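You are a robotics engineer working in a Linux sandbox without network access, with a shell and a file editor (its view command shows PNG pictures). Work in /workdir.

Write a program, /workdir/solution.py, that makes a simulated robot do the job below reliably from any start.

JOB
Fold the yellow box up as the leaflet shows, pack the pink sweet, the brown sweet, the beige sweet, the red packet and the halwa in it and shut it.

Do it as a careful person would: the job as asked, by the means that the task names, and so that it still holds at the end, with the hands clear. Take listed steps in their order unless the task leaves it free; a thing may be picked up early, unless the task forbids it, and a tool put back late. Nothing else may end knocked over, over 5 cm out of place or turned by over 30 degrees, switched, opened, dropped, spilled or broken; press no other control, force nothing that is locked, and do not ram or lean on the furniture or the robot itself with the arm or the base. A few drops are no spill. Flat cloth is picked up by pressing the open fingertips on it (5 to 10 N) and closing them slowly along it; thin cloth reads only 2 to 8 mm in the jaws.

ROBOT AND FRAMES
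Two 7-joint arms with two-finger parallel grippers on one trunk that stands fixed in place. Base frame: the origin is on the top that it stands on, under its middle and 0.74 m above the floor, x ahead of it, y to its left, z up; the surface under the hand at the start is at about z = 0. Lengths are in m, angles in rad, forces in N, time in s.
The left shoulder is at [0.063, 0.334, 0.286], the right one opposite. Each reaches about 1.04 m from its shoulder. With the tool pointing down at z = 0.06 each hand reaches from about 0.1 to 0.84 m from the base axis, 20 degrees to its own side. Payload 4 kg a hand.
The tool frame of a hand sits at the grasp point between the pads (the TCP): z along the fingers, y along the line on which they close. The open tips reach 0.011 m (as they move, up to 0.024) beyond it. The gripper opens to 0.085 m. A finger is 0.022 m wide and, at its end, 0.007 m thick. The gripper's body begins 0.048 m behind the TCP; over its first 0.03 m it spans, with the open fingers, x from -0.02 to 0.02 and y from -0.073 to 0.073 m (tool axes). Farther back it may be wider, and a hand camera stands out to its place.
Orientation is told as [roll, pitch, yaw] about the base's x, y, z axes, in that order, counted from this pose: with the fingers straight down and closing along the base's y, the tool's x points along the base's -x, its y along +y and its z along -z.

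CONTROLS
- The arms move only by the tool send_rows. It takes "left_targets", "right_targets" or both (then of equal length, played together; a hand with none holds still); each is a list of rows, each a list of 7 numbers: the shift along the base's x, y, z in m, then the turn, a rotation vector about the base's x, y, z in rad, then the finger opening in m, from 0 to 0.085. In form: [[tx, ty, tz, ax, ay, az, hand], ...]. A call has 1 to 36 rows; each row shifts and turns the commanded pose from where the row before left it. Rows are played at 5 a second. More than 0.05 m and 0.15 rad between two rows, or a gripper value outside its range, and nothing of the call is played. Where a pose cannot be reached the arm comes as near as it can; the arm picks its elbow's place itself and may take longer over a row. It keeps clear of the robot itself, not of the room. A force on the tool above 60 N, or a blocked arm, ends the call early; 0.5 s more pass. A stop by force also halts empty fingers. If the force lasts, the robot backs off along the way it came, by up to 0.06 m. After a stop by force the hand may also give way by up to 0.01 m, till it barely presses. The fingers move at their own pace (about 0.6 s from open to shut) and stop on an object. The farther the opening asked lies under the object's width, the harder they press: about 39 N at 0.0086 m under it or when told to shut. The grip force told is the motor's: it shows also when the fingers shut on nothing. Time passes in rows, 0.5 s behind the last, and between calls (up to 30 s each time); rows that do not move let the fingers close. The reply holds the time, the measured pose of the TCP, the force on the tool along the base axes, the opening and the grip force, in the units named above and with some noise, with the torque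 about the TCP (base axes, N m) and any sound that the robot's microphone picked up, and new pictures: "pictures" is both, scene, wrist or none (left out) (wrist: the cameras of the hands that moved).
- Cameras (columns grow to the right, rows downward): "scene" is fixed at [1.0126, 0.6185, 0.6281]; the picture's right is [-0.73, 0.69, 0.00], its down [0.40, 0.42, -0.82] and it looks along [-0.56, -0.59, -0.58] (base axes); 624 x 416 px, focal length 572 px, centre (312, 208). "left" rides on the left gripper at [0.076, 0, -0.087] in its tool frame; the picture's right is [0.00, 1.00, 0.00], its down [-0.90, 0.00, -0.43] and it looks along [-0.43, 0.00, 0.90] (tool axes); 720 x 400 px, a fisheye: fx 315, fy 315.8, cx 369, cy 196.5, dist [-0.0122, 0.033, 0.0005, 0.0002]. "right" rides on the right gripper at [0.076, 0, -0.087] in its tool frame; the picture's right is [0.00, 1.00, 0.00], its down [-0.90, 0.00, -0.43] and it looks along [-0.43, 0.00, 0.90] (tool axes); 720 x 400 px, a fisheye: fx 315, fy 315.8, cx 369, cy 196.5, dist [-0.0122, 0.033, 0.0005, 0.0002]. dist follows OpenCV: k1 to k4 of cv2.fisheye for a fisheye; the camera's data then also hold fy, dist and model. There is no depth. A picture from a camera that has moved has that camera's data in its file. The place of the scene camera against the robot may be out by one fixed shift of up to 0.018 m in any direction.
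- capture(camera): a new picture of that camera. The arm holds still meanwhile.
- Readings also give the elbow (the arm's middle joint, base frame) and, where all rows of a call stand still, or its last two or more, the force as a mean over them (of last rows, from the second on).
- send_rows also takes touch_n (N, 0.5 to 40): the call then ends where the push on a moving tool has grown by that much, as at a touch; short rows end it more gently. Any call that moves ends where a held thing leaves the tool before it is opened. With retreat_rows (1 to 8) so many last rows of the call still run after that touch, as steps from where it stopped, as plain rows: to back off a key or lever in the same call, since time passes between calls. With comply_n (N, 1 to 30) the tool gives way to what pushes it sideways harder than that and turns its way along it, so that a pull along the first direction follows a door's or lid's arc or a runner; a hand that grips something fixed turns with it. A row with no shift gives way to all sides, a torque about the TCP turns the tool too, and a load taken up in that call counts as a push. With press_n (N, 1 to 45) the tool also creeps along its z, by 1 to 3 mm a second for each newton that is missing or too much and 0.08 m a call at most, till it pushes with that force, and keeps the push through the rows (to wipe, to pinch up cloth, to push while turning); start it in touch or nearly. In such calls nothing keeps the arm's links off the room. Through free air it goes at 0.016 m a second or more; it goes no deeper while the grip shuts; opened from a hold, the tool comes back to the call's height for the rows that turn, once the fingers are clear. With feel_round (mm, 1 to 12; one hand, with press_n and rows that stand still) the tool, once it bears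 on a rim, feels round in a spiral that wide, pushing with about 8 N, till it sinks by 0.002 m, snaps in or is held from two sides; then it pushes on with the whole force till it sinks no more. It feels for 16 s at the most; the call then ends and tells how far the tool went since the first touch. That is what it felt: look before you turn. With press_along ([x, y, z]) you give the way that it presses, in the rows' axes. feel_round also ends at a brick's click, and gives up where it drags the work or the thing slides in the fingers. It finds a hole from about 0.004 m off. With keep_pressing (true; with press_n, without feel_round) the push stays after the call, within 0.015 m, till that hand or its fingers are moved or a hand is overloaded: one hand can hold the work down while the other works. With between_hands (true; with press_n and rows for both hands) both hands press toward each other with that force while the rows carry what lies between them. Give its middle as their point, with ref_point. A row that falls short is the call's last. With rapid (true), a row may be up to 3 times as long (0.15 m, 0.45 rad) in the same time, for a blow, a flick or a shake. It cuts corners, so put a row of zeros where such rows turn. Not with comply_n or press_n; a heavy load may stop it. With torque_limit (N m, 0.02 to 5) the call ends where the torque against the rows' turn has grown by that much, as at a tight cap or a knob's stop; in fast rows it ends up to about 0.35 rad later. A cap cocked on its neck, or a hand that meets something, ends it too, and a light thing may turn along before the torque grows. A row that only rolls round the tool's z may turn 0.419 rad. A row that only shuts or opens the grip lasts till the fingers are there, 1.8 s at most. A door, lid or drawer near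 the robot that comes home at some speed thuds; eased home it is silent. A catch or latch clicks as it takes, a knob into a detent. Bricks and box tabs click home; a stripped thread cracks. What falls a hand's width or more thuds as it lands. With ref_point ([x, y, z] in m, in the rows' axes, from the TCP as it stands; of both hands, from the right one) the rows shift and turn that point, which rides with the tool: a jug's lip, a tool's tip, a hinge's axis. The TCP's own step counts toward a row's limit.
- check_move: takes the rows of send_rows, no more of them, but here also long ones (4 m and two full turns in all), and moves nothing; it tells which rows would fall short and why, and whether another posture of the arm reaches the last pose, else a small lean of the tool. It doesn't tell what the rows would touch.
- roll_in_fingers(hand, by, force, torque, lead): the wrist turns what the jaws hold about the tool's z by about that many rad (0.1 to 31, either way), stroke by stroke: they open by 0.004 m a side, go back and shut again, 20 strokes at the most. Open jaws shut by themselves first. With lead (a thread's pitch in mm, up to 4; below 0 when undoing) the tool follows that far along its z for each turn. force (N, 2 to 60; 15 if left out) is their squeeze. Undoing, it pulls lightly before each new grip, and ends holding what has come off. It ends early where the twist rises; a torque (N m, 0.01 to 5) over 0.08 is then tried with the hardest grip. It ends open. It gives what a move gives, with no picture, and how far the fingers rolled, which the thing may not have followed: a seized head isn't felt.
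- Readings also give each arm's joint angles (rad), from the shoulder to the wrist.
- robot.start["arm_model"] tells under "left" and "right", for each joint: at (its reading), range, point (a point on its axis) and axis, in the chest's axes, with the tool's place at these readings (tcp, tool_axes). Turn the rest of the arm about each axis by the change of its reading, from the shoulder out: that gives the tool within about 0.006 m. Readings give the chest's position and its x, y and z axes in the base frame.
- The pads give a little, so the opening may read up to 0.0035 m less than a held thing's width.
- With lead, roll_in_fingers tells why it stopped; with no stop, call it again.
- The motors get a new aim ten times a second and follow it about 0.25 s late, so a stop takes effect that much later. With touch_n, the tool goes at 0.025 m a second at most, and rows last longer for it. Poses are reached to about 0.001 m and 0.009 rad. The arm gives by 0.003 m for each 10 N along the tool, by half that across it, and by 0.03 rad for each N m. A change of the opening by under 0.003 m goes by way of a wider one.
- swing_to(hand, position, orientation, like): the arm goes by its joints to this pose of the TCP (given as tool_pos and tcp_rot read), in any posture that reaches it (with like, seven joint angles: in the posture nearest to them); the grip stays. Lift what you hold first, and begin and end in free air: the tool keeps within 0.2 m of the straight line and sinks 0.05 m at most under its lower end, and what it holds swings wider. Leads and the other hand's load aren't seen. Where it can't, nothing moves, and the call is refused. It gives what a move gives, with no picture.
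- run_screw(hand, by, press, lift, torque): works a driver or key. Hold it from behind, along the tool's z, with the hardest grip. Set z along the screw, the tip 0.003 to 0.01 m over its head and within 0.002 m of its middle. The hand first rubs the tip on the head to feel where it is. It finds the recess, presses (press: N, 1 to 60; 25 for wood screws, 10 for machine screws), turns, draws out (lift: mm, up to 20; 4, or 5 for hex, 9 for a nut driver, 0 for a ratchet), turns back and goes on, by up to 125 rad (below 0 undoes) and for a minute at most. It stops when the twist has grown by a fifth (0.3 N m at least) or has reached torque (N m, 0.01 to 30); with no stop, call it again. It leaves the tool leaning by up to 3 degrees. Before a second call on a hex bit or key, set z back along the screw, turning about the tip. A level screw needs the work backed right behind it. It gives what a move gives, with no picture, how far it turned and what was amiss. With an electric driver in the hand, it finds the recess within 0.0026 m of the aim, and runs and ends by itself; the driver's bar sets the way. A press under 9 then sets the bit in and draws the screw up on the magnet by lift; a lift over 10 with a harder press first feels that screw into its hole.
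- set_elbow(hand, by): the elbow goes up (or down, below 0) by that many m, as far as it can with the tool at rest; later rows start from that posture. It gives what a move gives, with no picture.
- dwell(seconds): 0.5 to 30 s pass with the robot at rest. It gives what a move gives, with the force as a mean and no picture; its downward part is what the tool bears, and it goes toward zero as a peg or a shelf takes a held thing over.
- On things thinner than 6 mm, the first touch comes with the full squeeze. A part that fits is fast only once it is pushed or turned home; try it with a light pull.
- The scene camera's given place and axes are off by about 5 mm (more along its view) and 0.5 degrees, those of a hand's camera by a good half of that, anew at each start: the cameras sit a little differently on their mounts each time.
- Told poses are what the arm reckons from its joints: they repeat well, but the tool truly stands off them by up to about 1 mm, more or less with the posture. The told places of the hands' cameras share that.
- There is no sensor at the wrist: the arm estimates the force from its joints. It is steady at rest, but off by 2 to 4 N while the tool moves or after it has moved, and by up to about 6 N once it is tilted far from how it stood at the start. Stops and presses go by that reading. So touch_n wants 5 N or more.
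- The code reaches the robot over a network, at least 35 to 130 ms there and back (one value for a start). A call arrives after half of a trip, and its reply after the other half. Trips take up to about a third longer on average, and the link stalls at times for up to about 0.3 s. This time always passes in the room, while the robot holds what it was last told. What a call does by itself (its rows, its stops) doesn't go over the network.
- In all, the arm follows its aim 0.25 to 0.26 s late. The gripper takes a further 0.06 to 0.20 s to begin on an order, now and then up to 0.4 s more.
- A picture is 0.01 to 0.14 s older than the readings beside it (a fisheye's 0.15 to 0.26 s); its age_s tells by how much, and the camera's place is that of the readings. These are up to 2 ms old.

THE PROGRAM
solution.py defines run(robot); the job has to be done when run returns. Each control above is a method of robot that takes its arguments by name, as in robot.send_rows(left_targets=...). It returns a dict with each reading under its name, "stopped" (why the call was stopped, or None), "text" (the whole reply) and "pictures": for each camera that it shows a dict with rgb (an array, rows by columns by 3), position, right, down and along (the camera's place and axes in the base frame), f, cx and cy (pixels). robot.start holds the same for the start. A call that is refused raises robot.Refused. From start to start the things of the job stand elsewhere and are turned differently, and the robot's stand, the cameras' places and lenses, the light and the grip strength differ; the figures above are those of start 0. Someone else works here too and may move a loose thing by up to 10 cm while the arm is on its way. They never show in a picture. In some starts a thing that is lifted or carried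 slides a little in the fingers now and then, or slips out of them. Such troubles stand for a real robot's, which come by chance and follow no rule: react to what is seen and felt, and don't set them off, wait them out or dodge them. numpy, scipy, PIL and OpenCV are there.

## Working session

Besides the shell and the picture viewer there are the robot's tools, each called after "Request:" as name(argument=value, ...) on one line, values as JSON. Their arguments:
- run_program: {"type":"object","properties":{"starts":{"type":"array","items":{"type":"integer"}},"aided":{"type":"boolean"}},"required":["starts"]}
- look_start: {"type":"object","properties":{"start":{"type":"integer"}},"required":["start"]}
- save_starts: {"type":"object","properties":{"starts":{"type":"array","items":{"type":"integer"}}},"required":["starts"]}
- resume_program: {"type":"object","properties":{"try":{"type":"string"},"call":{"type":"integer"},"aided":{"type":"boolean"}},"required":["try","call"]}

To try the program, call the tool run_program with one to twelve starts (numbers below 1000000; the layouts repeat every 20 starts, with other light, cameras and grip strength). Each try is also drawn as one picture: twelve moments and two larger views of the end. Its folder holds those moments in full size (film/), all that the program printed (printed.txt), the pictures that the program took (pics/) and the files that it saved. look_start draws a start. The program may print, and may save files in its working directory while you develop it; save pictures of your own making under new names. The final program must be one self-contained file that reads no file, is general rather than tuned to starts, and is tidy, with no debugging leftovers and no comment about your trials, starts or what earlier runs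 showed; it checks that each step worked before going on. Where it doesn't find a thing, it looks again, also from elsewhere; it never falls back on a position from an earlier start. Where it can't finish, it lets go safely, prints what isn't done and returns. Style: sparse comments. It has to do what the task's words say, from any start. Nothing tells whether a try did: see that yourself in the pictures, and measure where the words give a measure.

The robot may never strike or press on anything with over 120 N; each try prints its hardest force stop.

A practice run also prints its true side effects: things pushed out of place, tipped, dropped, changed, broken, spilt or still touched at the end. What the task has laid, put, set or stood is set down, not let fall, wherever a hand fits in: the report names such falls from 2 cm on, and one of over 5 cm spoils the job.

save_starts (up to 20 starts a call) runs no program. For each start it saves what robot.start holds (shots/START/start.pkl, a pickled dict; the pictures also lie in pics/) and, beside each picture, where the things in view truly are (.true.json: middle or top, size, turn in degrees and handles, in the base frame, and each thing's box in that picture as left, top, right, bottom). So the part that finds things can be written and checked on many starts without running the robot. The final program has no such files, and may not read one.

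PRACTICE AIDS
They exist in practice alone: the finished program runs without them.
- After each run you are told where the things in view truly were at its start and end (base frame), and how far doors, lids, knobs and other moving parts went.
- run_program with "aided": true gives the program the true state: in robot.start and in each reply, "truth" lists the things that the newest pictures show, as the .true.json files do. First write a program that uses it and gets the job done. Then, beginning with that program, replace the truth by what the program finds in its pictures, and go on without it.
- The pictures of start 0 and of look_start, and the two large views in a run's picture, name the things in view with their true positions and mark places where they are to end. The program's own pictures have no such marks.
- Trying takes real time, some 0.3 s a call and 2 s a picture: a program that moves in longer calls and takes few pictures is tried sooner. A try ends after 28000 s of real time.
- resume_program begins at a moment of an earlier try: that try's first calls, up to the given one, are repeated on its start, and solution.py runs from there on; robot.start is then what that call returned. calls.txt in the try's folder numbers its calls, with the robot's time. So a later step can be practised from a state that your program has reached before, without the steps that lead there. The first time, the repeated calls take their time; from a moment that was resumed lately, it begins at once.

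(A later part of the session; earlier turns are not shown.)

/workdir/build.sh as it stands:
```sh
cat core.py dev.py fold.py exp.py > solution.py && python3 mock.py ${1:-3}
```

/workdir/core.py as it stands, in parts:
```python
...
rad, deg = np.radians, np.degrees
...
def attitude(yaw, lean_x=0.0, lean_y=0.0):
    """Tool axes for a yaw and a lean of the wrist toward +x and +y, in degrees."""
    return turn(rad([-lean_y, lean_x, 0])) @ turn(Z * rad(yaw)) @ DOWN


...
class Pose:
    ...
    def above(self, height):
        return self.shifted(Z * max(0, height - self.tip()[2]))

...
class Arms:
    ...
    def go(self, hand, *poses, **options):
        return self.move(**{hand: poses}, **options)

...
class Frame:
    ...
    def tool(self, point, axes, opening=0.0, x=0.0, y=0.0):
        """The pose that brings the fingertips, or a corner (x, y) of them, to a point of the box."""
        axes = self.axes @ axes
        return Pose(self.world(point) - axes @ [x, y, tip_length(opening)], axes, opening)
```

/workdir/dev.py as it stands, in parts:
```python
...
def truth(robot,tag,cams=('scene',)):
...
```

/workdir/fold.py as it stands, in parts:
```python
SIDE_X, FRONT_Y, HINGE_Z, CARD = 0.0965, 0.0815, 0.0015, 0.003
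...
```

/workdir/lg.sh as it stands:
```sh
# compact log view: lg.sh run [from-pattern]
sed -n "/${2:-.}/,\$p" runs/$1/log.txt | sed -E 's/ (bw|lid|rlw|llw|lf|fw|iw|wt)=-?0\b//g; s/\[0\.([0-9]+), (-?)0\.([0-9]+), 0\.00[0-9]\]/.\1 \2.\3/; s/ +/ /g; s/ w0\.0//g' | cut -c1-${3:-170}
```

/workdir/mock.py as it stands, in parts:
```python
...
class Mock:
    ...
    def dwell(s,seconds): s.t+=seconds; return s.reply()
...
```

```bash
cd /workdir; for s in 3 9 11; do echo == $s; sh lg.sh 013_start$s | grep -E '^#|stop' | grep -vE 'prised True|released|held' | cut -c1-120; done; sh lg.sh 013_start9 'front 90' | grep -v '^#'
```

```text
== 3
# start .54 -.046 171.0 0 rbe=0 rfe=-0 rs=0
# slid .574 -.138 178.0 0 lbe=0 lfe=0 llw=1 rfe=0 wt=1
# slid .58 -.15 180.0 0 lbe=0 lfe=0 rbe=0 rfe=0 wt=1
# over .579 -.151 179.0 0 lbe=-28 lfe=-28 ls=147 rfe=0 rs=0 wt=1
# rest .579 -.151 179.0 0 lbe=-11 lfe=-11 ls=85 rfe=0 rs=0 wt=1
# over .581 -.151 -180.0 0 lfe=-11 ls=85 rbe=-28 rfe=-28 rs=147 wt=1
# rest .581 -.151 -180.0 0 lfe=-11 ls=85 rbe=-12 rfe=-12 rs=86 wt=1
# ear over .58 -.151 -180.0 0 lbe=-11 lfe=-11 ls=85 rbe=133 rs=82 wt=1
# ear rest .58 -.151 -180.0 0 lfe=-11 ls=85 rbe=76 rs=81 wt=1
# ear over .58 -.151 -180.0 0 lbe=132 lfe=-11 ls=82 rbe=76 rs=81 wt=1
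# ear rest .58 -.151 -180.0 0 lbe=76 lfe=-11 llw=1 ls=81 rs=81 wt=1
# ear over .58 -.151 -180.0 0 lbe=76 ls=81 rbe=76 rfe=134 rs=81 wt=1
# ear rest .58 -.151 -180.0 0 lbe=76 ls=81 rbe=76 rfe=77 rs=81 wt=1
# ear over .58 -.151 -180.0 0 lbe=76 lfe=134 ls=81 rbe=76 rs=81 wt=1
# ear rest .58 -.151 -180.0 0 lbe=76 lfe=77 ls=81 rbe=76 rs=81 wt=1
# front 90 .579 -.151 -180.0 0 fw=89 iw=30 lbe=76 lfe=90 ls=78 rbe=76 rfe=90 wt=11
# rolled 160 .579 -.151 -180.0 0 fw=94 iw=40 lbe=76 lfe=109 ls=78 rbe=76 rfe=109 wt=31
# rolled 180 .579 -.151 -180.0 0 fw=94 iw=46 lbe=76 lfe=109 ls=79 rbe=76 rfe=109 wt=34
# rolled 200 .58 -.151 -180.0 0 fw=93 iw=61 lbe=76 lfe=107 ls=80 rbe=76 rfe=108 wt=27
# opened .579 -.151 -180.0 0 fw=68 iw=37 lbe=76 ls=80 rbe=76 rfe=84 rs=80 wt=19
== 9
# start .543 -.017 -147.0 0 lfe=-0 rbe=0 rfe=-0 rs=-0
# slid .579 -.146 -177.0 0 lfe=0 ls=0 rbe=0 rlw=1 wt=1
# over .579 -.147 -178.0 0 lbe=-40 lfe=-40 ls=150 rfe=0 rs=0 wt=1
# rest .579 -.147 -178.0 0 lbe=-16 lfe=-16 ls=87 rfe=0 rs=0 wt=1
# over .583 -.146 -177.0 0 lfe=-16 ls=87 rbe=-61 rfe=-61 rs=156 wt=1
# rest .583 -.146 -177.0 0 lfe=-16 ls=87 rbe=-31 rfe=-31 rs=90 wt=1
# ear over .583 -.146 -177.0 0 lfe=-16 ls=87 rbe=132 rlw=1 rs=87 wt=1
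# ear rest .583 -.146 -177.0 0 lfe=-16 ls=87 rbe=76 rlw=1 rs=86 wt=1
# ear over .583 -.146 -177.0 0 lbe=136 lfe=-16 ls=83 rbe=76 rs=86 wt=1
# ear rest .583 -.146 -177.0 0 lbe=78 lfe=-16 ls=82 rs=86 wt=1
# ear over .582 -.145 -177.0 0 lbe=78 ls=82 rbe=76 rfe=134 rs=85 wt=1
# ear rest .582 -.145 -177.0 0 lbe=78 ls=82 rbe=76 rfe=77 rs=84 wt=1
# ear over .582 -.146 -177.0 0 lbe=78 lfe=132 ls=82 rbe=76 rs=84 wt=1
# ear rest .582 -.146 -177.0 0 lbe=78 lfe=76 ls=81 rbe=76 rs=84 wt=1
# front 90 .582 -.146 -177.0 0 fw=91 iw=20 lbe=78 lfe=92 ls=78 rbe=76 rfe=92 wt=14
# rolled 160 .582 -.146 -177.0 0 fw=93 iw=30 lbe=78 lfe=105 ls=78 rbe=76 rfe=108 wt=38
# rolled 180 .582 -.146 -177.0 0 fw=93 iw=44 lbe=78 lfe=105 ls=79 rbe=76 rfe=108 wt=36
# rolled 200 .582 -.146 -177.0 0 fw=92 iw=62 lbe=78 lfe=103 ls=80 rbe=76 rfe=106 wt=29
# opened .582 -.146 -177.0 0 fw=64 iw=53 lbe=78 lfe=83 ls=80 rbe=76 rfe=84 wt=27
== 11
# start .6 .009 149.0 0 rbe=0 rfe=-0 rs=0
# slid .572 -.151 179.0 0 lbe=0 llw=1 rfe=0 rs=0 wt=1
# slid .581 -.15 180.0 0 lbe=0 lfe=0 rbe=0 rfe=0 wt=1
# over .58 -.151 179.0 0 lbe=-70 lfe=-70 ls=158 rfe=0 rs=0 wt=1
# rest .58 -.151 179.0 0 lbe=-37 lfe=-37 ls=92 rfe=0 rs=0 wt=1
# over .582 -.15 -180.0 0 lfe=-37 ls=92 rbe=-68 rfe=-68 rs=158 wt=1
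# rest .582 -.15 -180.0 0 lfe=-37 ls=92 rbe=-37 rfe=-37 rs=92 wt=1
# ear over .582 -.15 -180.0 0 lbe=-37 lfe=-37 ls=92 rbe=138 rs=88 wt=1
# ear rest .582 -.15 -180.0 0 lfe=-37 ls=92 rbe=80 rs=85 wt=1
# ear over .582 -.15 -180.0 0 lbe=138 lfe=-37 ls=87 rbe=80 rs=85 wt=1
# ear rest .582 -.15 -180.0 0 lbe=80 lfe=-37 llw=1 ls=86 rs=85 wt=1
# ear over .581 -.15 -180.0 0 lbe=80 ls=86 rbe=80 rfe=135 rs=85 wt=1
# ear rest .581 -.15 -180.0 0 lbe=80 ls=86 rbe=80 rfe=78 rs=84 wt=1
# ear over .581 -.15 -180.0 0 lbe=80 lfe=136 ls=84 rbe=80 rs=84 wt=1
# ear rest .581 -.15 -180.0 0 lbe=80 lfe=79 ls=84 rbe=80 rs=84 wt=1
# front 90 .581 -.15 -180.0 0 fw=91 iw=26 lbe=80 lfe=91 rbe=80 rfe=91 rs=82 wt=11
# rolled 160 .581 -.15 -180.0 0 fw=92 iw=37 lbe=80 lfe=105 rbe=80 rfe=105 rs=82 wt=34
# rolled 180 .581 -.15 -180.0 0 fw=92 iw=38 lbe=80 lfe=105 rbe=80 rfe=105 rs=82 wt=48
# rolled 200 .581 -.15 -180.0 0 fw=92 iw=53 lbe=80 lfe=104 rbe=80 rfe=104 rs=82 wt=40
# opened .581 -.15 -180.0 0 fw=44 iw=39 lbe=80 lfe=80 rbe=80 rfe=80 rs=84 wt=21
 156.5 l tip[ 0 67 52] e4/0 F[-1 4 4] w48.1 
 157.9 l tip[ 0 66 48] e9/1 F[-2 4 10] w49.3 
 159.4 l tip[ 0 63 46] e15/2 F[-2 2 17] w44.7 
 161.2 l tip[-2 65 77] e22/0 F[0 1 3] w29.3 stopped in row 3 (left hand): the held thing left the tool; the commanded pose is now the measured one
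473.30407905578613
```

```bash
cd /workdir
cp exp.py exp_013.py; grep -n . runs/013_start11/calls.txt | sed -n 8,26p | tr '\n' ';'; cat > exp.py <<'E'
def run(robot):
    arms=Arms(robot); box=truth(robot,'start'); arms.aim['right'].opening=0
    axes=attitude(-180)
    def at(a,inside):
        a=rad(a); s=1 if inside else -1
        return box.tool([SIDE_X+0.04*np.cos(a)-s*0.0015*np.sin(a),-0.01,0.0015+0.04*np.sin(a)+s*0.0015*np.cos(a)],axes,x=s*0.011)
    arms.go('right',at(110,1).above(0.07),at(110,1))
    for a,w in ((86,0),(86,4),(80,0),(80,4),(72,0),(72,4),(60,0)):
        arms.go('right',at(a,1),step=0.008)
        if w: robot.dwell(seconds=w)
        truth(robot,'out %d %d'%(a,w)); arms.go('right',at(110,1)); truth(robot,'rest')
    arms.go('right',at(110,1).above(0.06),at(60,0).above(0.06),at(60,0))
    for a,w in ((93,4),(105,4),(120,4),(135,4)):
        arms.go('right',at(90,0),at(a,0),step=0.008); robot.dwell(seconds=w)
        truth(robot,'in %d %d'%(a,w)); arms.go('right',at(90,0),at(60,0)); truth(robot,'rest')
E
sh build.sh 11
```

```text
8:8 22.3 s send_rows;9:9 24.5 s send_rows;10:10 24.6 s capture;11:11 28.6 s send_rows;12:12 31.8 s send_rows;13:13 35.2 s send_rows;14:14 35.3 s capture;15:15 36.5 s send_rows;16:16 36.6 s capture;17:17 40.8 s send_rows;18:18 47.4 s dwell;19:19 47.5 s capture;20:20 49.7 s send_rows;21:21 49.8 s capture;22:22 53.2 s send_rows;23:23 56.5 s send_rows;24:24 59.9 s send_rows;25:25 60.0 s capture;26:26 61.2 s send_rows;ok: t=62 calls=31 pics=23
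```

```bash
cd /workdir && ls && cat core.py && cat dev.py
```

```text
build.sh
core.py
dev.py
exp.py
exp_007.py
exp_008.py
exp_013.py
fitc.py
fold.py
lg.sh
lib0.py
mock.py
pics
runs
sheet.py
shots
solution.py
start0
tools.py
v
import numpy as np
from scipy.spatial.transform import Rotation

rad, deg = np.radians, np.degrees
X, Y, Z = np.eye(3)
DOWN = np.diag([-1.0, 1.0, -1.0])
HANDS = ('left', 'right')
TIP = 0.0238
YAW_MID = rad(-145)
SHOULDER = {'left': np.array([0.063, 0.334, 0.286]), 'right': np.array([0.063, -0.334, 0.286])}
WRIST_TO_TIP, REACH = 0.333, 0.69
COMPLIANCE = np.array([[0.69, 0, 0.25], [0, 0.95, 0], [0.25, 0, 0.67]]) / 1000


def turn(vec):
    return Rotation.from_rotvec(vec).as_matrix()


def rotvec(matrix):
    return Rotation.from_matrix(matrix).as_rotvec()


def wrap(angle, mid=0.0):
    return (angle - mid + np.pi) % (2 * np.pi) - np.pi + mid


def unit(v):
    return np.asarray(v, float) / np.linalg.norm(v)


def attitude(yaw, lean_x=0.0, lean_y=0.0):
    """Tool axes for a yaw and a lean of the wrist toward +x and +y, in degrees."""
    return turn(rad([-lean_y, lean_x, 0])) @ turn(Z * rad(yaw)) @ DOWN


def split(axes):
    """Tilt (a rotation vector) and yaw of the tool, the yaw within the wrist's range."""
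    side = np.cross(-Z, axes[:, 2])
    tilt = side / max(np.linalg.norm(side), 1e-9) * np.arccos(np.clip(-axes[2, 2], -1, 1))
    flat = turn(-tilt) @ axes
    return tilt, wrap(np.arctan2(-flat[0, 1], flat[1, 1]), YAW_MID)


def tip_length(opening):
    return np.interp(opening, [0, 0.02, 0.04, 0.06, 0.085], [TIP, 0.0234, 0.0216, 0.0182, 0.011])


class Pose:
    def __init__(self, pos, axes, opening):
        self.pos, self.axes, self.opening = np.array(pos, float), axes, float(opening)

    def shifted(self, by):
        return Pose(self.pos + by, self.axes, self.opening)

    def opened(self, opening):
        return Pose(self.pos, self.axes, opening)

    def above(self, height):
        return self.shifted(Z * max(0, height - self.tip()[2]))

    def tip(self, x=0.0, y=0.0):
        return self.pos + self.axes @ [x, y, tip_length(self.opening)]


def give(hand, pos, force):
    """How far beyond a contact the arm must aim to press on it with this force."""
    out = unit((pos - SHOULDER[hand]) * [1, 1, 0])
    basis = np.array([out, np.cross(Z, out), Z])
    return basis.T @ COMPLIANCE @ basis @ force


def pressing(hand, pose, force):
    return pose.shifted(give(hand, pose.pos, force))


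def in_reach(hand, pose):
    """Leans the tool about its tip toward the shoulder where the arm would be too stretched."""
    tip, axes = pose.tip(), pose.axes
    for _ in range(3):
        home = SHOULDER[hand] - (tip - WRIST_TO_TIP * axes[:, 2])
        excess = max(np.linalg.norm(home) - REACH, 0)
        axes = turn(unit(np.cross(-axes[:, 2], home)) * excess / WRIST_TO_TIP) @ axes
    return Pose(tip - axes[:, 2] * tip_length(pose.opening), axes, pose.opening)


def against(pose, normal):
    """Backs the shut fingertips off along a surface's normal till they only touch it."""
    return pose.shifted(normal * (np.abs(normal @ pose.axes[:, :2]) @ [0.011, 0.007]))


def between(a, b, step=0.04, swing=0.13):
    (tilt_a, yaw_a), (tilt_b, yaw_b) = split(a.axes), split(b.axes)
    angle = np.hypot(np.linalg.norm(tilt_b - tilt_a), yaw_b - yaw_a)
    n = int(max(1, np.ceil(np.linalg.norm(b.pos - a.pos) / step), np.ceil(angle / swing)))
    while True:
        poses = [Pose(a.pos + t * (b.pos - a.pos),
                      turn(tilt_a + t * (tilt_b - tilt_a)) @ turn(Z * (yaw_a + t * (yaw_b - yaw_a))) @ DOWN,
                      a.opening + t * (b.opening - a.opening)) for t in np.arange(1, n + 1) / n]
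        if all(np.linalg.norm(rotvec(q.axes @ p.axes.T)) < 0.148 for p, q in zip([a] + poses, poses)):
            return poses
        n += 1


class Arms:
    def __init__(self, robot):
        self.robot, self.reply, self.aim, self.sounds = robot, robot.start, {}, []
        for hand in HANDS:
            self.aim[hand] = self.pose(hand)

    def pose(self, hand):
        axes = Rotation.from_euler('xyz', self.reply[hand + '_tcp_rot']).as_matrix() @ DOWN
        return Pose(self.reply[hand + '_tool_pos'], axes, np.clip(self.width(hand), 0, 0.085))

    def width(self, hand):
        return self.reply[hand + '_grip_width']

    def force(self, hand):
        return np.array(self.reply[hand + '_force'])

    def resync(self, hand):
        self.aim[hand] = self.pose(hand).opened(self.aim[hand].opening)

    def path(self, hand, poses, step=0.04):
        rows, last = [], self.aim[hand]
        for pose in poses:
            rows += between(last, pose, step)
            last = pose
        return rows

    def move(self, step=0.04, left=None, right=None, **options):
        """Takes each hand through its poses; gives the reason if the motion was stopped."""
        paths = {h: self.path(h, p, step) for h, p in zip(HANDS, (left, right)) if p}
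        count = max(map(len, paths.values()))
        for first in range(0, count, 36):
            targets = {}
            for hand, poses in paths.items():
                rows = targets[hand + '_targets'] = []
                for i in range(first, min(count, first + 36)):
                    a, b = self.aim[hand], poses[min(i, len(poses) - 1)]
                    rows.append([*map(float, b.pos - a.pos), *map(float, rotvec(b.axes @ a.axes.T)), b.opening])
                    self.aim[hand] = b
            self.reply = self.robot.send_rows(**targets, **options)
            trace(self, paths, options)
            if self.reply['stopped']:
                for hand in paths:
                    self.resync(hand)
                return self.reply['stopped']

    def go(self, hand, *poses, **options):
        return self.move(**{hand: poses}, **options)

    def rise(self, hand, height):
        """The way up till the fingertips are at this height, first easing off whatever they press on."""
        here, lag = self.aim[hand], self.lag(hand)
        eased = between(here, here.shifted(lag), 0.012) if np.linalg.norm(lag) > 0.004 else [here]
        return eased + [in_reach(hand, eased[-1].above(height))]

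    def over(self, hand, pose, height):
        return self.rise(hand, height) + [in_reach(hand, pose.above(height)), pose.shifted(Z * 0.012), pose]

    def lag(self, hand):
        return self.pose(hand).pos - self.aim[hand].pos

    def swing(self, hand, pose, like):
        angles = Rotation.from_matrix(pose.axes @ DOWN).as_euler('xyz')
        self.reply = self.robot.swing_to(hand=hand, position=list(map(float, pose.pos)),
                                         orientation=list(map(float, angles)), like=like)
        self.resync(hand)


class Frame:
    """Where the box is: x toward the far side, y toward the front wall, origin under the floor's middle."""

    def __init__(self, x, y, yaw):
        self.origin, self.yaw = np.array([x, y, 0.0]), yaw
        self.axes = turn(Z * yaw)

    def world(self, point):
        return self.origin + np.asarray(point, float) @ self.axes.T

    def local(self, point):
        return (np.asarray(point, float) - self.origin) @ self.axes

    def tool(self, point, axes, opening=0.0, x=0.0, y=0.0):
        """The pose that brings the fingertips, or a corner (x, y) of them, to a point of the box."""
        axes = self.axes @ axes
        return Pose(self.world(point) - axes @ [x, y, tip_length(opening)], axes, opening)
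import time, sys, re
LOG=open('log.txt','w'); T0=time.time()
np.set_printoptions(precision=4,suppress=True,linewidth=200)
def log(*a):
    print(*a,file=LOG); LOG.flush()
VERB=[True]; CUR={}
def trace(arms,paths,options):
    r=arms.reply; s=''
    for h in paths:
        m=arms.pose(h); a=arms.aim[h]; B=CUR.get('box') or Frame(0,0,0)
        s+=' %s tip%s e%.0f/%.0f F%s w%.1f'%(h[0],(B.local(m.tip())*1000).round().astype(int),np.linalg.norm(m.pos-a.pos)*1000,deg(np.linalg.norm(rotvec(m.axes@a.axes.T))),(arms.force(h)@B.axes).round().astype(int),arms.width(h)*1000)
    extra=[l for l in r['text'].split('\n') if not re.match(r'(left_|right_|chest|clock|left joints allow|right joints allow)',l)]
    log('  %.1f%s'%(r['clock'],s),' | '.join(e[:150] for e in extra).replace('the force on the tool changed by as much as was asked; the commanded pose now lies on the row\'s line, as far along as th','TOUCH'))
TRUTH={}
def truth(robot,tag,cams=('scene',)):
    seen={}
    for cam in cams:
        o=robot.capture(camera=cam)
        for t in o.get('truth',[]): TRUTH[t['name']]=t; seen[t['name']]=t
    b=TRUTH['yellow box']
    ab=lambda n:''.join(w[0] for w in n[11:].split()) if n[11:]!='lid' else 'lid'
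    log('#',tag,b['centre'],b['yaw'],b['tilt'],' '.join('%s=%.0f'%(ab(n),t['now']) for n,t in sorted(seen.items()) if 'now' in t))
    return true_frame()
def true_frame():
    b=TRUTH['yellow box']; yaw=rad(b['yaw']+180); c=np.array(b['centre'])
    if 'yellow box inside' in TRUTH and b['size'][2]>0.01: pass
    CUR['box']=Frame(c[0],c[1],wrap(yaw)); return CUR['box']
def joints(arms):
    log('   q',arms.reply['left_joint angles'],arms.reply['right_joint angles'])
def layout(robot):
    b=[t for t in robot.start['truth'] if t['name']=='yellow box'][0]
    return int(np.argmin(np.linalg.norm(np.array(LAYOUTS)-b['centre'][:2],axis=1)))
LAYOUTS=[[0.544, -0.019], [0.553, -0.084], [0.575, 0.099], [0.54, -0.046], [0.536, -0.065], [0.546, -0.129], [0.54, -0.089], [0.607, -0.142], [0.551, 0.004], [0.543, -0.017], [0.576, -0.124], [0.6, 0.009], [0.612, 0.002], [0.564, 0.013], [0.546, 0.046], [0.582, -0.095], [0.567, -0.145], [0.597, -0.001], [0.568, -0.037], [0.608, -0.094]]
```

```bash
cd /workdir && cat fold.py && cat exp.py && cat exp_013.py && cat build.sh lg.sh
```

```text
SIDE_X, FRONT_Y, HINGE_Z, CARD = 0.0965, 0.0815, 0.0015, 0.003
WALL, WING_X, LID_END, TUCK, FRONT_END = 0.048, 0.0926, -0.283, 0.038, 0.183
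FOLDING_PLACE = Frame(0.58, -0.15, 0)
LEFT_HOLD, RIGHT_HOLD = attitude(-90, -8, 30), attitude(-270, 0, -30)


def slide(arms, box, goal):
    """One stroke of dragging the card under two fingertips."""
    spin = np.clip(1.5 * wrap(goal.yaw - box.yaw), -rad(64), rad(64))
    shift = 1.15 * (goal.origin - box.origin)
    steps = int(max(np.linalg.norm(shift) / 0.012, abs(spin) / 0.09)) + 2
    down, stroke = {}, {}
    for hand, side, axes in (('left', 1, attitude(-90, 0, 18)), ('right', -1, attitude(-270, 0, -18))):
        tips = [box.origin + t * shift + side * 0.11 * turn(Z * spin * (t - 0.5)) @ Y + Z * CARD
                for t in np.linspace(0, 1, steps + 1)]
        touch = [against(Pose(tip - axes[:, 2] * TIP, axes, 0), Z) for tip in tips]
        down[hand] = arms.over(hand, touch[0].shifted(Z * 0.002), 0.08)
        stroke[hand] = [pressing(hand, touch[0], -14 * Z)] * 2
        stroke[hand] += [pressing(hand, b, 6 * unit(b.pos - a.pos + 1e-6) - 14 * Z) for a, b in zip(touch, touch[1:])]
        stroke[hand] += [stroke[hand][-1], touch[-1], touch[-1].shifted(Z * 0.03)]
    arms.move(**down)
    arms.move(**stroke)


def hold(arms, hand, box, point, axes, force, height=0.08, **other):
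    touch = against(box.tool([*point, CARD], axes), Z)
    firm = pressing(hand, touch, box.axes @ force)
    arms.move(**{hand: arms.over(hand, touch.shifted(Z * 0.002), height) + between(touch, firm, 0.008)}, **other)


class Crease:
    """A level fold line, worked with the narrow side of the shut fingers."""

    def __init__(self, hand, box, hinge, out, reach, axes):
        self.hand, self.box, self.out, self.reach, self.axes = hand, box, out, reach, axes
        self.hinge = np.array([*hinge, HINGE_Z])

    def place(self, point, force=(0, 0, 0)):
        pose = self.box.tool(self.hinge + point, self.axes, x=-0.011 * np.sign(self.axes[:, 0] @ self.out))
        return pressing(self.hand, pose, self.box.axes @ force)

    def at(self, angle, radius, inward=0.0, onward=0.0):
        along = self.out * np.cos(rad(angle)) + Z * np.sin(rad(angle))
        across = Z * np.cos(rad(angle)) - self.out * np.sin(rad(angle))
        return self.place(radius * along - CARD / 2 * across, onward * across - inward * along)

    def beside(self, angle):
        r, a = self.reach, rad(angle)
        return self.place(self.out * (r * np.cos(a) + CARD / 2 * np.sin(a)) + Z * max(0.002, r * np.sin(a) - 0.012),
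                          -4 * self.out)


def prise(arms, crease, height=0.08, force=17, top=50):
    """Lifts a flat panel by friction on its edge, and lets it spring back to a slant."""
    hand, r = crease.hand, crease.reach
    poses = arms.over(hand, crease.at(0, r + 0.007).shifted(Z * 0.002), height)
    poses += [crease.at(0, r + 0.007, 0, -3), crease.at(0, r + 0.003, 0, -3)]
    poses += [crease.at(0, r, force * t, -3) for t in (0, 0.3, 0.6, 1, 1)]
    arms.go(hand, *poses)
    arms.go(hand, *[crease.at(a, r, force, min(a / 4, 4)) for a in np.linspace(0, top, 14)])
    lifted = np.linalg.norm(arms.lag(hand)) > 0.005
    truth(arms.robot, 'prised %s' % lifted)
    arms.go(hand, crease.at(top, r + 0.008), crease.at(top / 2, r + 0.008), crease.at(4, r + 0.008))
    return lifted


def fold_over(arms, crease, angle, force, seconds):
    hand, radius = crease.hand, crease.reach - 0.012
    arc = np.linspace(90, angle, 8)
    arms.go(hand, *[crease.beside(a) for a in range(10, 90, 8)],
            *[crease.at(a, radius, 0, np.interp(a, [angle - 15, angle], [7, force])) for a in arc])
    arms.robot.dwell(seconds=seconds)
    truth(arms.robot, 'over')
    back = [crease.at(a, radius) for a in np.linspace(angle - 15, 75, 5)]
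    arms.go(hand, *back, back[-1].shifted(Z * 0.04))


def fold_ear(arms, hand, box, side, end, angle=138):
    axes = attitude(-180, side * 4, end * 24)
    poses = []
    for a in rad([-45, -30, -15, *np.arange(0, angle, 9), angle, angle - 25, angle - 50, angle - 70]):
        along = end * Y * np.cos(a) - side * X * np.sin(a)
        normal = side * X * np.cos(a) + end * Y * np.sin(a)
        height = np.interp(deg(a), [25, 80], [0.012, 0.026])
        point = np.array([side * (SIDE_X + 0.002), end * 0.0785, height]) + along * 0.04 + normal * CARD / 2
        poses.append(against(box.tool(point, axes), box.axes @ normal))
    arms.go(hand, *arms.over(hand, poses[0], 0.075), *poses[1:-3])
    arms.robot.dwell(seconds=4)
    truth(arms.robot, 'ear over')
    arms.go(hand, *poses[-3:], poses[-1].shifted(Z * 0.05))


def roll_front(arms, box):
    """One fingertip leads the inner wall up and over; the other comes down behind the front wall."""
    def lead(hinge_z, radius, angle, opening):
        point = [0, FRONT_Y + radius * np.cos(rad(angle)), hinge_z + radius * np.sin(rad(angle))]
        return box.tool(point, attitude(-180, 0, 35), opening, y=opening / 2 + 0.007)

    def straddle(inner, outer, force):
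        (y0, z0), (y1, z1) = np.array([inner, outer]) / 1000
        opening, lean = np.hypot(y1 - y0, z0 - z1), deg(np.arctan2(z0 - z1, y1 - y0))
        pose = box.tool([0, y0, z0], attitude(-180, 0, lean), opening, y=opening / 2)
        return pressing('left', pose, -force * Z)

    arms.go('left', *arms.over('left', lead(0.0095, 0.112, 0, 0), 0.05), lead(0.0095, 0.1, 0, 0), lead(0.0095, 0.091, 1, 0),
            *[lead(HINGE_Z, np.interp(a, [10, 40], [0.09, 0.087]), a, np.interp(a, [45, 100], [0, 0.042])) for a in range(10, 108, 5)])
    truth(arms.robot, 'front 90')
    arms.robot.dwell(seconds=2)
    arms.go('left', *[lead(HINGE_Z + WALL, 0.043, a, 0.042) for a in (132, 140, 148)], straddle((45, 64), (85, 38), 3))
    truth(arms.robot, 'rolled 160')
    arms.go('left', straddle((44, 53), (86, 30), 5), step=0.003)
    truth(arms.robot, 'rolled 180')
    arms.go('left', straddle((46, 42), (85, 26), 5), step=0.003)
    truth(arms.robot, 'rolled 200')
    if np.linalg.norm(arms.lag('left')) > 0.009: return
    arms.go('left', straddle((53, 29), (84, 25), 4), step=0.003)
    truth(arms.robot, 'rolled 225')
    if np.linalg.norm(arms.lag('left')) > 0.009: return
    arms.go('left', straddle((58, 23), (84, 23), 2), straddle((62, 19), (84, 19), 0), straddle((66, 16), (84, 16), 0))
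    truth(arms.robot, 'rolled 250')
    arms.go('left', *[straddle((78 - w, 16), (78 + w, 16), 0) for w in (7, 5, 3, 1)])
    truth(arms.robot, 'squeezed')
def run(robot):
    arms=Arms(robot); box=truth(robot,'start'); arms.aim['right'].opening=0
    axes=attitude(-180)
    def at(a,inside):
        a=rad(a); s=1 if inside else -1
        return box.tool([SIDE_X+0.04*np.cos(a)-s*0.0015*np.sin(a),-0.01,0.0015+0.04*np.sin(a)+s*0.0015*np.cos(a)],axes,x=s*0.011)
    arms.go('right',at(110,1).above(0.07),at(110,1))
    for a,w in ((86,0),(86,4),(80,0),(80,4),(72,0),(72,4),(60,0)):
        arms.go('right',at(a,1),step=0.008)
        if w: robot.dwell(seconds=w)
        truth(robot,'out %d %d'%(a,w)); arms.go('right',at(110,1)); truth(robot,'rest')
    arms.go('right',at(110,1).above(0.06),at(60,0).above(0.06),at(60,0))
    for a,w in ((93,4),(105,4),(120,4),(135,4)):
        arms.go('right',at(90,0),at(a,0),step=0.008); robot.dwell(seconds=w)
        truth(robot,'in %d %d'%(a,w)); arms.go('right',at(90,0),at(60,0)); truth(robot,'rest')
def run(robot):
    arms=Arms(robot); box=truth(robot,'start'); V={3:0,9:1,11:2}[layout(robot)]
    arms.swing('left',Pose([0.5,0.2,0.25],attitude(-90),0),[0.2,0.5,0,1.5,0,1.2,-1.2])
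    arms.go('right',Pose([0.55,-0.2,0.2],attitude(-270),0)); joints(arms)
    for i in range(7):
        if np.linalg.norm(box.origin-FOLDING_PLACE.origin)<0.008 and abs(box.yaw)<rad(3): break
        slide(arms,box,FOLDING_PLACE); box=truth(robot,'slid')
    for side in (1,-1):
        axes=attitude(-180,-5 if side>0 else 0)
        hold(arms,'left',box,(-side*0.045,0.025),LEFT_HOLD,[side*8,0,-35],right=arms.rise('right',0.085)+[box.tool([side*0.15,-0.04,0.085],axes)])
        c=Crease('right',box,(side*SIDE_X,-0.005),side*X,WALL,axes)
        if prise(arms,c):
            box=c.box=truth(robot,'released')
            fold_over(arms,c,*[(146,13),(148,16),(152,18)][V],6)
        box=truth(robot,'rest')
    for side in (-1,1):
        fold_ear(arms,'right',box,side,-1); box=truth(robot,'ear rest')
    arms.move(left=arms.rise('left',0.085)+[box.tool([-0.11,0.12,0.085],attitude(-180,0,24))],right=arms.rise('right',0.085)+[box.tool([0,-0.08,0.085],RIGHT_HOLD)])
    hold(arms,'right',box,(0,-0.03),RIGHT_HOLD,[0,0,-25])
    for side in (-1,1):
        fold_ear(arms,'left',box,side,1); box=truth(robot,'ear rest')
    axes=attitude(-90)
    arms.move(left=[box.tool([0,0.2,0.08],axes)],right=arms.rise('right',0.06)); joints(arms)
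    hold(arms,'right',box,(0,0.108),RIGHT_HOLD,[0,8,-35])
    c=Crease('left',box,(0,FRONT_END-0.047),Y,0.047,axes)
    prise(arms,c,top=52); box=truth(robot,'released')
    hold(arms,'right',box,(0,-0.02),RIGHT_HOLD,[0,4,-30]); box=truth(robot,'held')
    roll_front(arms,box)
    arms.go('left',arms.aim['left'].opened(0.03),arms.aim['left'].opened(0.03).shifted(Z*0.07)); truth(robot,'opened',('scene','left'))
    log(time.time()-T0)
cat core.py dev.py fold.py exp.py > solution.py && python3 mock.py ${1:-3}
# compact log view: lg.sh run [from-pattern]
sed -n "/${2:-.}/,\$p" runs/$1/log.txt | sed -E 's/ (bw|lid|rlw|llw|lf|fw|iw|wt)=-?0\b//g; s/\[0\.([0-9]+), (-?)0\.([0-9]+), 0\.00[0-9]\]/.\1 \2.\3/; s/ +/ /g; s/ w0\.0//g' | cut -c1-${3:-170}
```

Request:
resume_program(try="013_start11", call=21, aided=true)

```text
start 11: the program ran to its end; ended at 117 s after 54 calls; force stops 0; side effects: sweet box is still touched; picture: runs/014_start11/film.png
truly, at the start (base frame, m): yellow box middle [0.6, 0.009, 0.002], turned 149.0 degrees; sweet middle [0.296, 0.451, 0.014], turned -13.0 degrees; yellow box inside top [0.599, 0.007, 0.003], turned 149.0 degrees; sweet middle [0.389, 0.429, 0.014], turned -13.0 degrees; sweet middle [0.481, 0.408, 0.013], turned -13.0 degrees; red packet middle [0.416, 0.339, 0.014], turned -13.0 degrees; halwa middle [0.318, 0.361, 0.015], turned -103.0 degrees; sweet box leaflet middle [0.263, -0.007, 0.133], turned 78.0 degrees; sweet tray middle [0.376, 0.389, 0.005], turned -103.0 degrees; yellow box right back ear middle [0.442, -0.018, 0.002], turned to 0.0 degrees (shut 90.0, open 0.0); yellow box right side middle [0.497, 0.072, 0.002], turned to 0.0 degrees (shut 90.0, open 0.0); yellow box right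 lid wing middle [0.396, -0.112, 0.002], turned to 0.0 degrees (shut 90.0, open 0.0); yellow box right front ear middle [0.553, 0.163, 0.002], turned to -0.0 degrees (shut 90.0, open 0.0); yellow box back wall middle [0.545, -0.082, 0.002], turned to -0.0 degrees (shut 90.0, open 0.0); yellow box lid middle [0.492, -0.167, 0.002], turned to 0.0 degrees (shut 90.0, open 0.0); yellow box front wall middle [0.655, 0.099, 0.002], turned to -0.0 degrees (shut 90.0, open 0.0)
truly, at the end (base frame, m): yellow box middle [0.588, -0.15, 0.002], turned 179.0 degrees; sweet middle [0.296, 0.451, 0.014], turned -13.0 degrees; yellow box inside top [0.588, -0.151, 0.003], turned 179.0 degrees; sweet middle [0.389, 0.429, 0.014], turned -13.0 degrees; sweet middle [0.481, 0.408, 0.013], turned -13.0 degrees; red packet middle [0.416, 0.339, 0.014], turned -13.0 degrees; halwa middle [0.318, 0.361, 0.015], turned -103.0 degrees; yellow box left side middle [0.683, -0.151, 0.026], turned to 91.8 degrees (shut 90.0, open 0.0); yellow box front wall middle [0.589, -0.044, 0.002], turned to 0.0 degrees (shut 90.0, open 0.0); yellow box right side middle [0.467, -0.148, 0.002], turned to 0.5 degrees (shut 90.0, open 0.0); yellow box left back ear middle [0.696, -0.253, 0.026], turned to -30.3 degrees (shut 90.0, open 0.0); yellow box right front ear middle [0.468, -0.041, 0.002], turned to 0.2 degrees (shut 90.0, open 0.0); yellow box wall top middle [0.589, -0.017, 0.002], turned to 0.8 degrees (shut 90.0, open 0.0); yellow box left front ear middle [0.699, -0.047, 0.026], turned to -28.8 degrees (shut 90.0, open 0.0); yellow box inner wall middle [0.59, 0.01, 0.002], turned to -0.0 degrees (shut 90.0, open 0.0); yellow box back wall middle [0.586, -0.256, 0.002], turned to 0.1 degrees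 (shut 90.0, open 0.0)
truly, parts that move: yellow box right back ear turns from 90 (shut) to 0 (open) degrees: 0 at the start, 0 to 0.3 on the way, 0.3 at the end; yellow box right side turns from 90 (shut) to 0 (open) degrees: 0 at the start, 0 to 0.5 on the way, 0.5 at the end; yellow box right lid wing turns from 90 (shut) to 0 (open) degrees: 0 at the start, 0 to 0 on the way, 0 at the end; yellow box right front ear turns from 90 (shut) to 0 (open) degrees: -0 at the start, -0 to 0.2 on the way, 0.2 at the end; yellow box back wall turns from 90 (shut) to 0 (open) degrees: -0 at the start, -0.1 to 0.1 on the way, 0.1 at the end; yellow box lid turns from 90 (shut) to 0 (open) degrees: 0 at the start, 0 to 0.1 on the way, 0 at the end; yellow box front wall turns from 90 (shut) to 0 (open) degrees: -0 at the start, -0 to -0 on the way, 0 at the end; yellow box wall top turns from 90 (shut) to 0 (open) degrees: -0 at the start, -0 to 0.9 on the way, 0.8 at the end
```

View /workdir/start0/pics/000_scene.png

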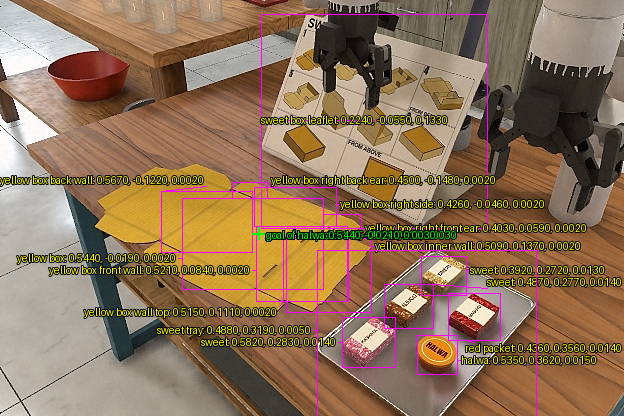

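```bash
cd /workdir && sh lg.sh 014_start11 | grep '^#'; ls runs/014_start11 v | head -80
```

```text
# start .58 -.151 179.0 0 lbe=-37 lfe=-37 ls=92 rfe=0 rs=0 wt=1
# out 86 0 .58 -.151 179.0 0 lbe=-37 lfe=-37 ls=87 rfe=0 rs=0 wt=1
# rest .58 -.151 179.0 0 lbe=-37 lfe=-37 ls=87 rfe=0 rs=0 wt=1
# out 86 4 .58 -.151 179.0 0 lbe=-37 lfe=-37 ls=86 rfe=0 rs=0 wt=1
# rest .58 -.151 179.0 0 lbe=-37 lfe=-37 ls=86 rfe=0 rs=0 wt=1
# out 80 0 .58 -.151 179.0 0 lbe=-37 lfe=-37 ls=82 rfe=0 rs=0 wt=1
# rest .58 -.151 179.0 0 lbe=-37 lfe=-36 ls=82 rfe=0 rs=0 wt=1
# out 80 4 .581 -.151 179.0 0 lbe=-37 lfe=-36 ls=82 rfe=0 rs=0 wt=1
# rest .581 -.151 179.0 0 lbe=-37 lfe=-36 ls=82 rfe=0 rs=0 wt=1
# out 72 0 .584 -.151 179.0 0 lbe=-34 lfe=-33 ls=81 rfe=0 rs=0 wt=1
# rest .584 -.151 179.0 0 lbe=-34 lfe=-33 ls=81 rfe=0 rs=0 wt=1
# out 72 4 .584 -.151 179.0 0 lbe=-34 lfe=-32 ls=81 rfe=0 rs=0 wt=1
# rest .584 -.151 179.0 0 lbe=-34 lfe=-32 ls=81 rfe=0 rs=0 wt=1
# out 60 0 .588 -.15 179.0 0 lbe=-30 lfe=-29 ls=77 rfe=0 rs=0 wt=1
# rest .588 -.15 179.0 0 lbe=-30 lfe=-29 ls=81 rfe=0 rs=0 wt=1
# in 93 4 .588 -.15 179.0 0 lbe=-30 lfe=-29 ls=103 rfe=0 rs=0 wt=1
# rest .588 -.15 179.0 0 lbe=-30 lfe=-29 ls=92 rfe=0 rs=0 wt=1
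# in 105 4 .588 -.15 179.0 0 lbe=-30 lfe=-29 ls=114 rfe=0 rs=0 wt=1
# rest .588 -.15 179.0 0 lbe=-30 lfe=-29 ls=92 rfe=0 rs=0 wt=1
# in 120 4 .588 -.15 179.0 0 lbe=-30 lfe=-29 ls=128 rfe=0 rs=0 wt=1
# rest .588 -.15 179.0 0 lbe=-30 lfe=-29 ls=92 rfe=0 rs=0 wt=1
# in 135 4 .588 -.15 179.0 0 lbe=-30 lfe=-29 ls=140 rfe=0 rs=0 wt=1
# rest .588 -.15 179.0 0 lbe=-30 lfe=-29 ls=92 rfe=0 rs=0 wt=1
runs/014_start11:
calls.txt
film
film.png
log.txt
pics
printed.txt
solution.py

v:
a.png
b.png
c.png
```

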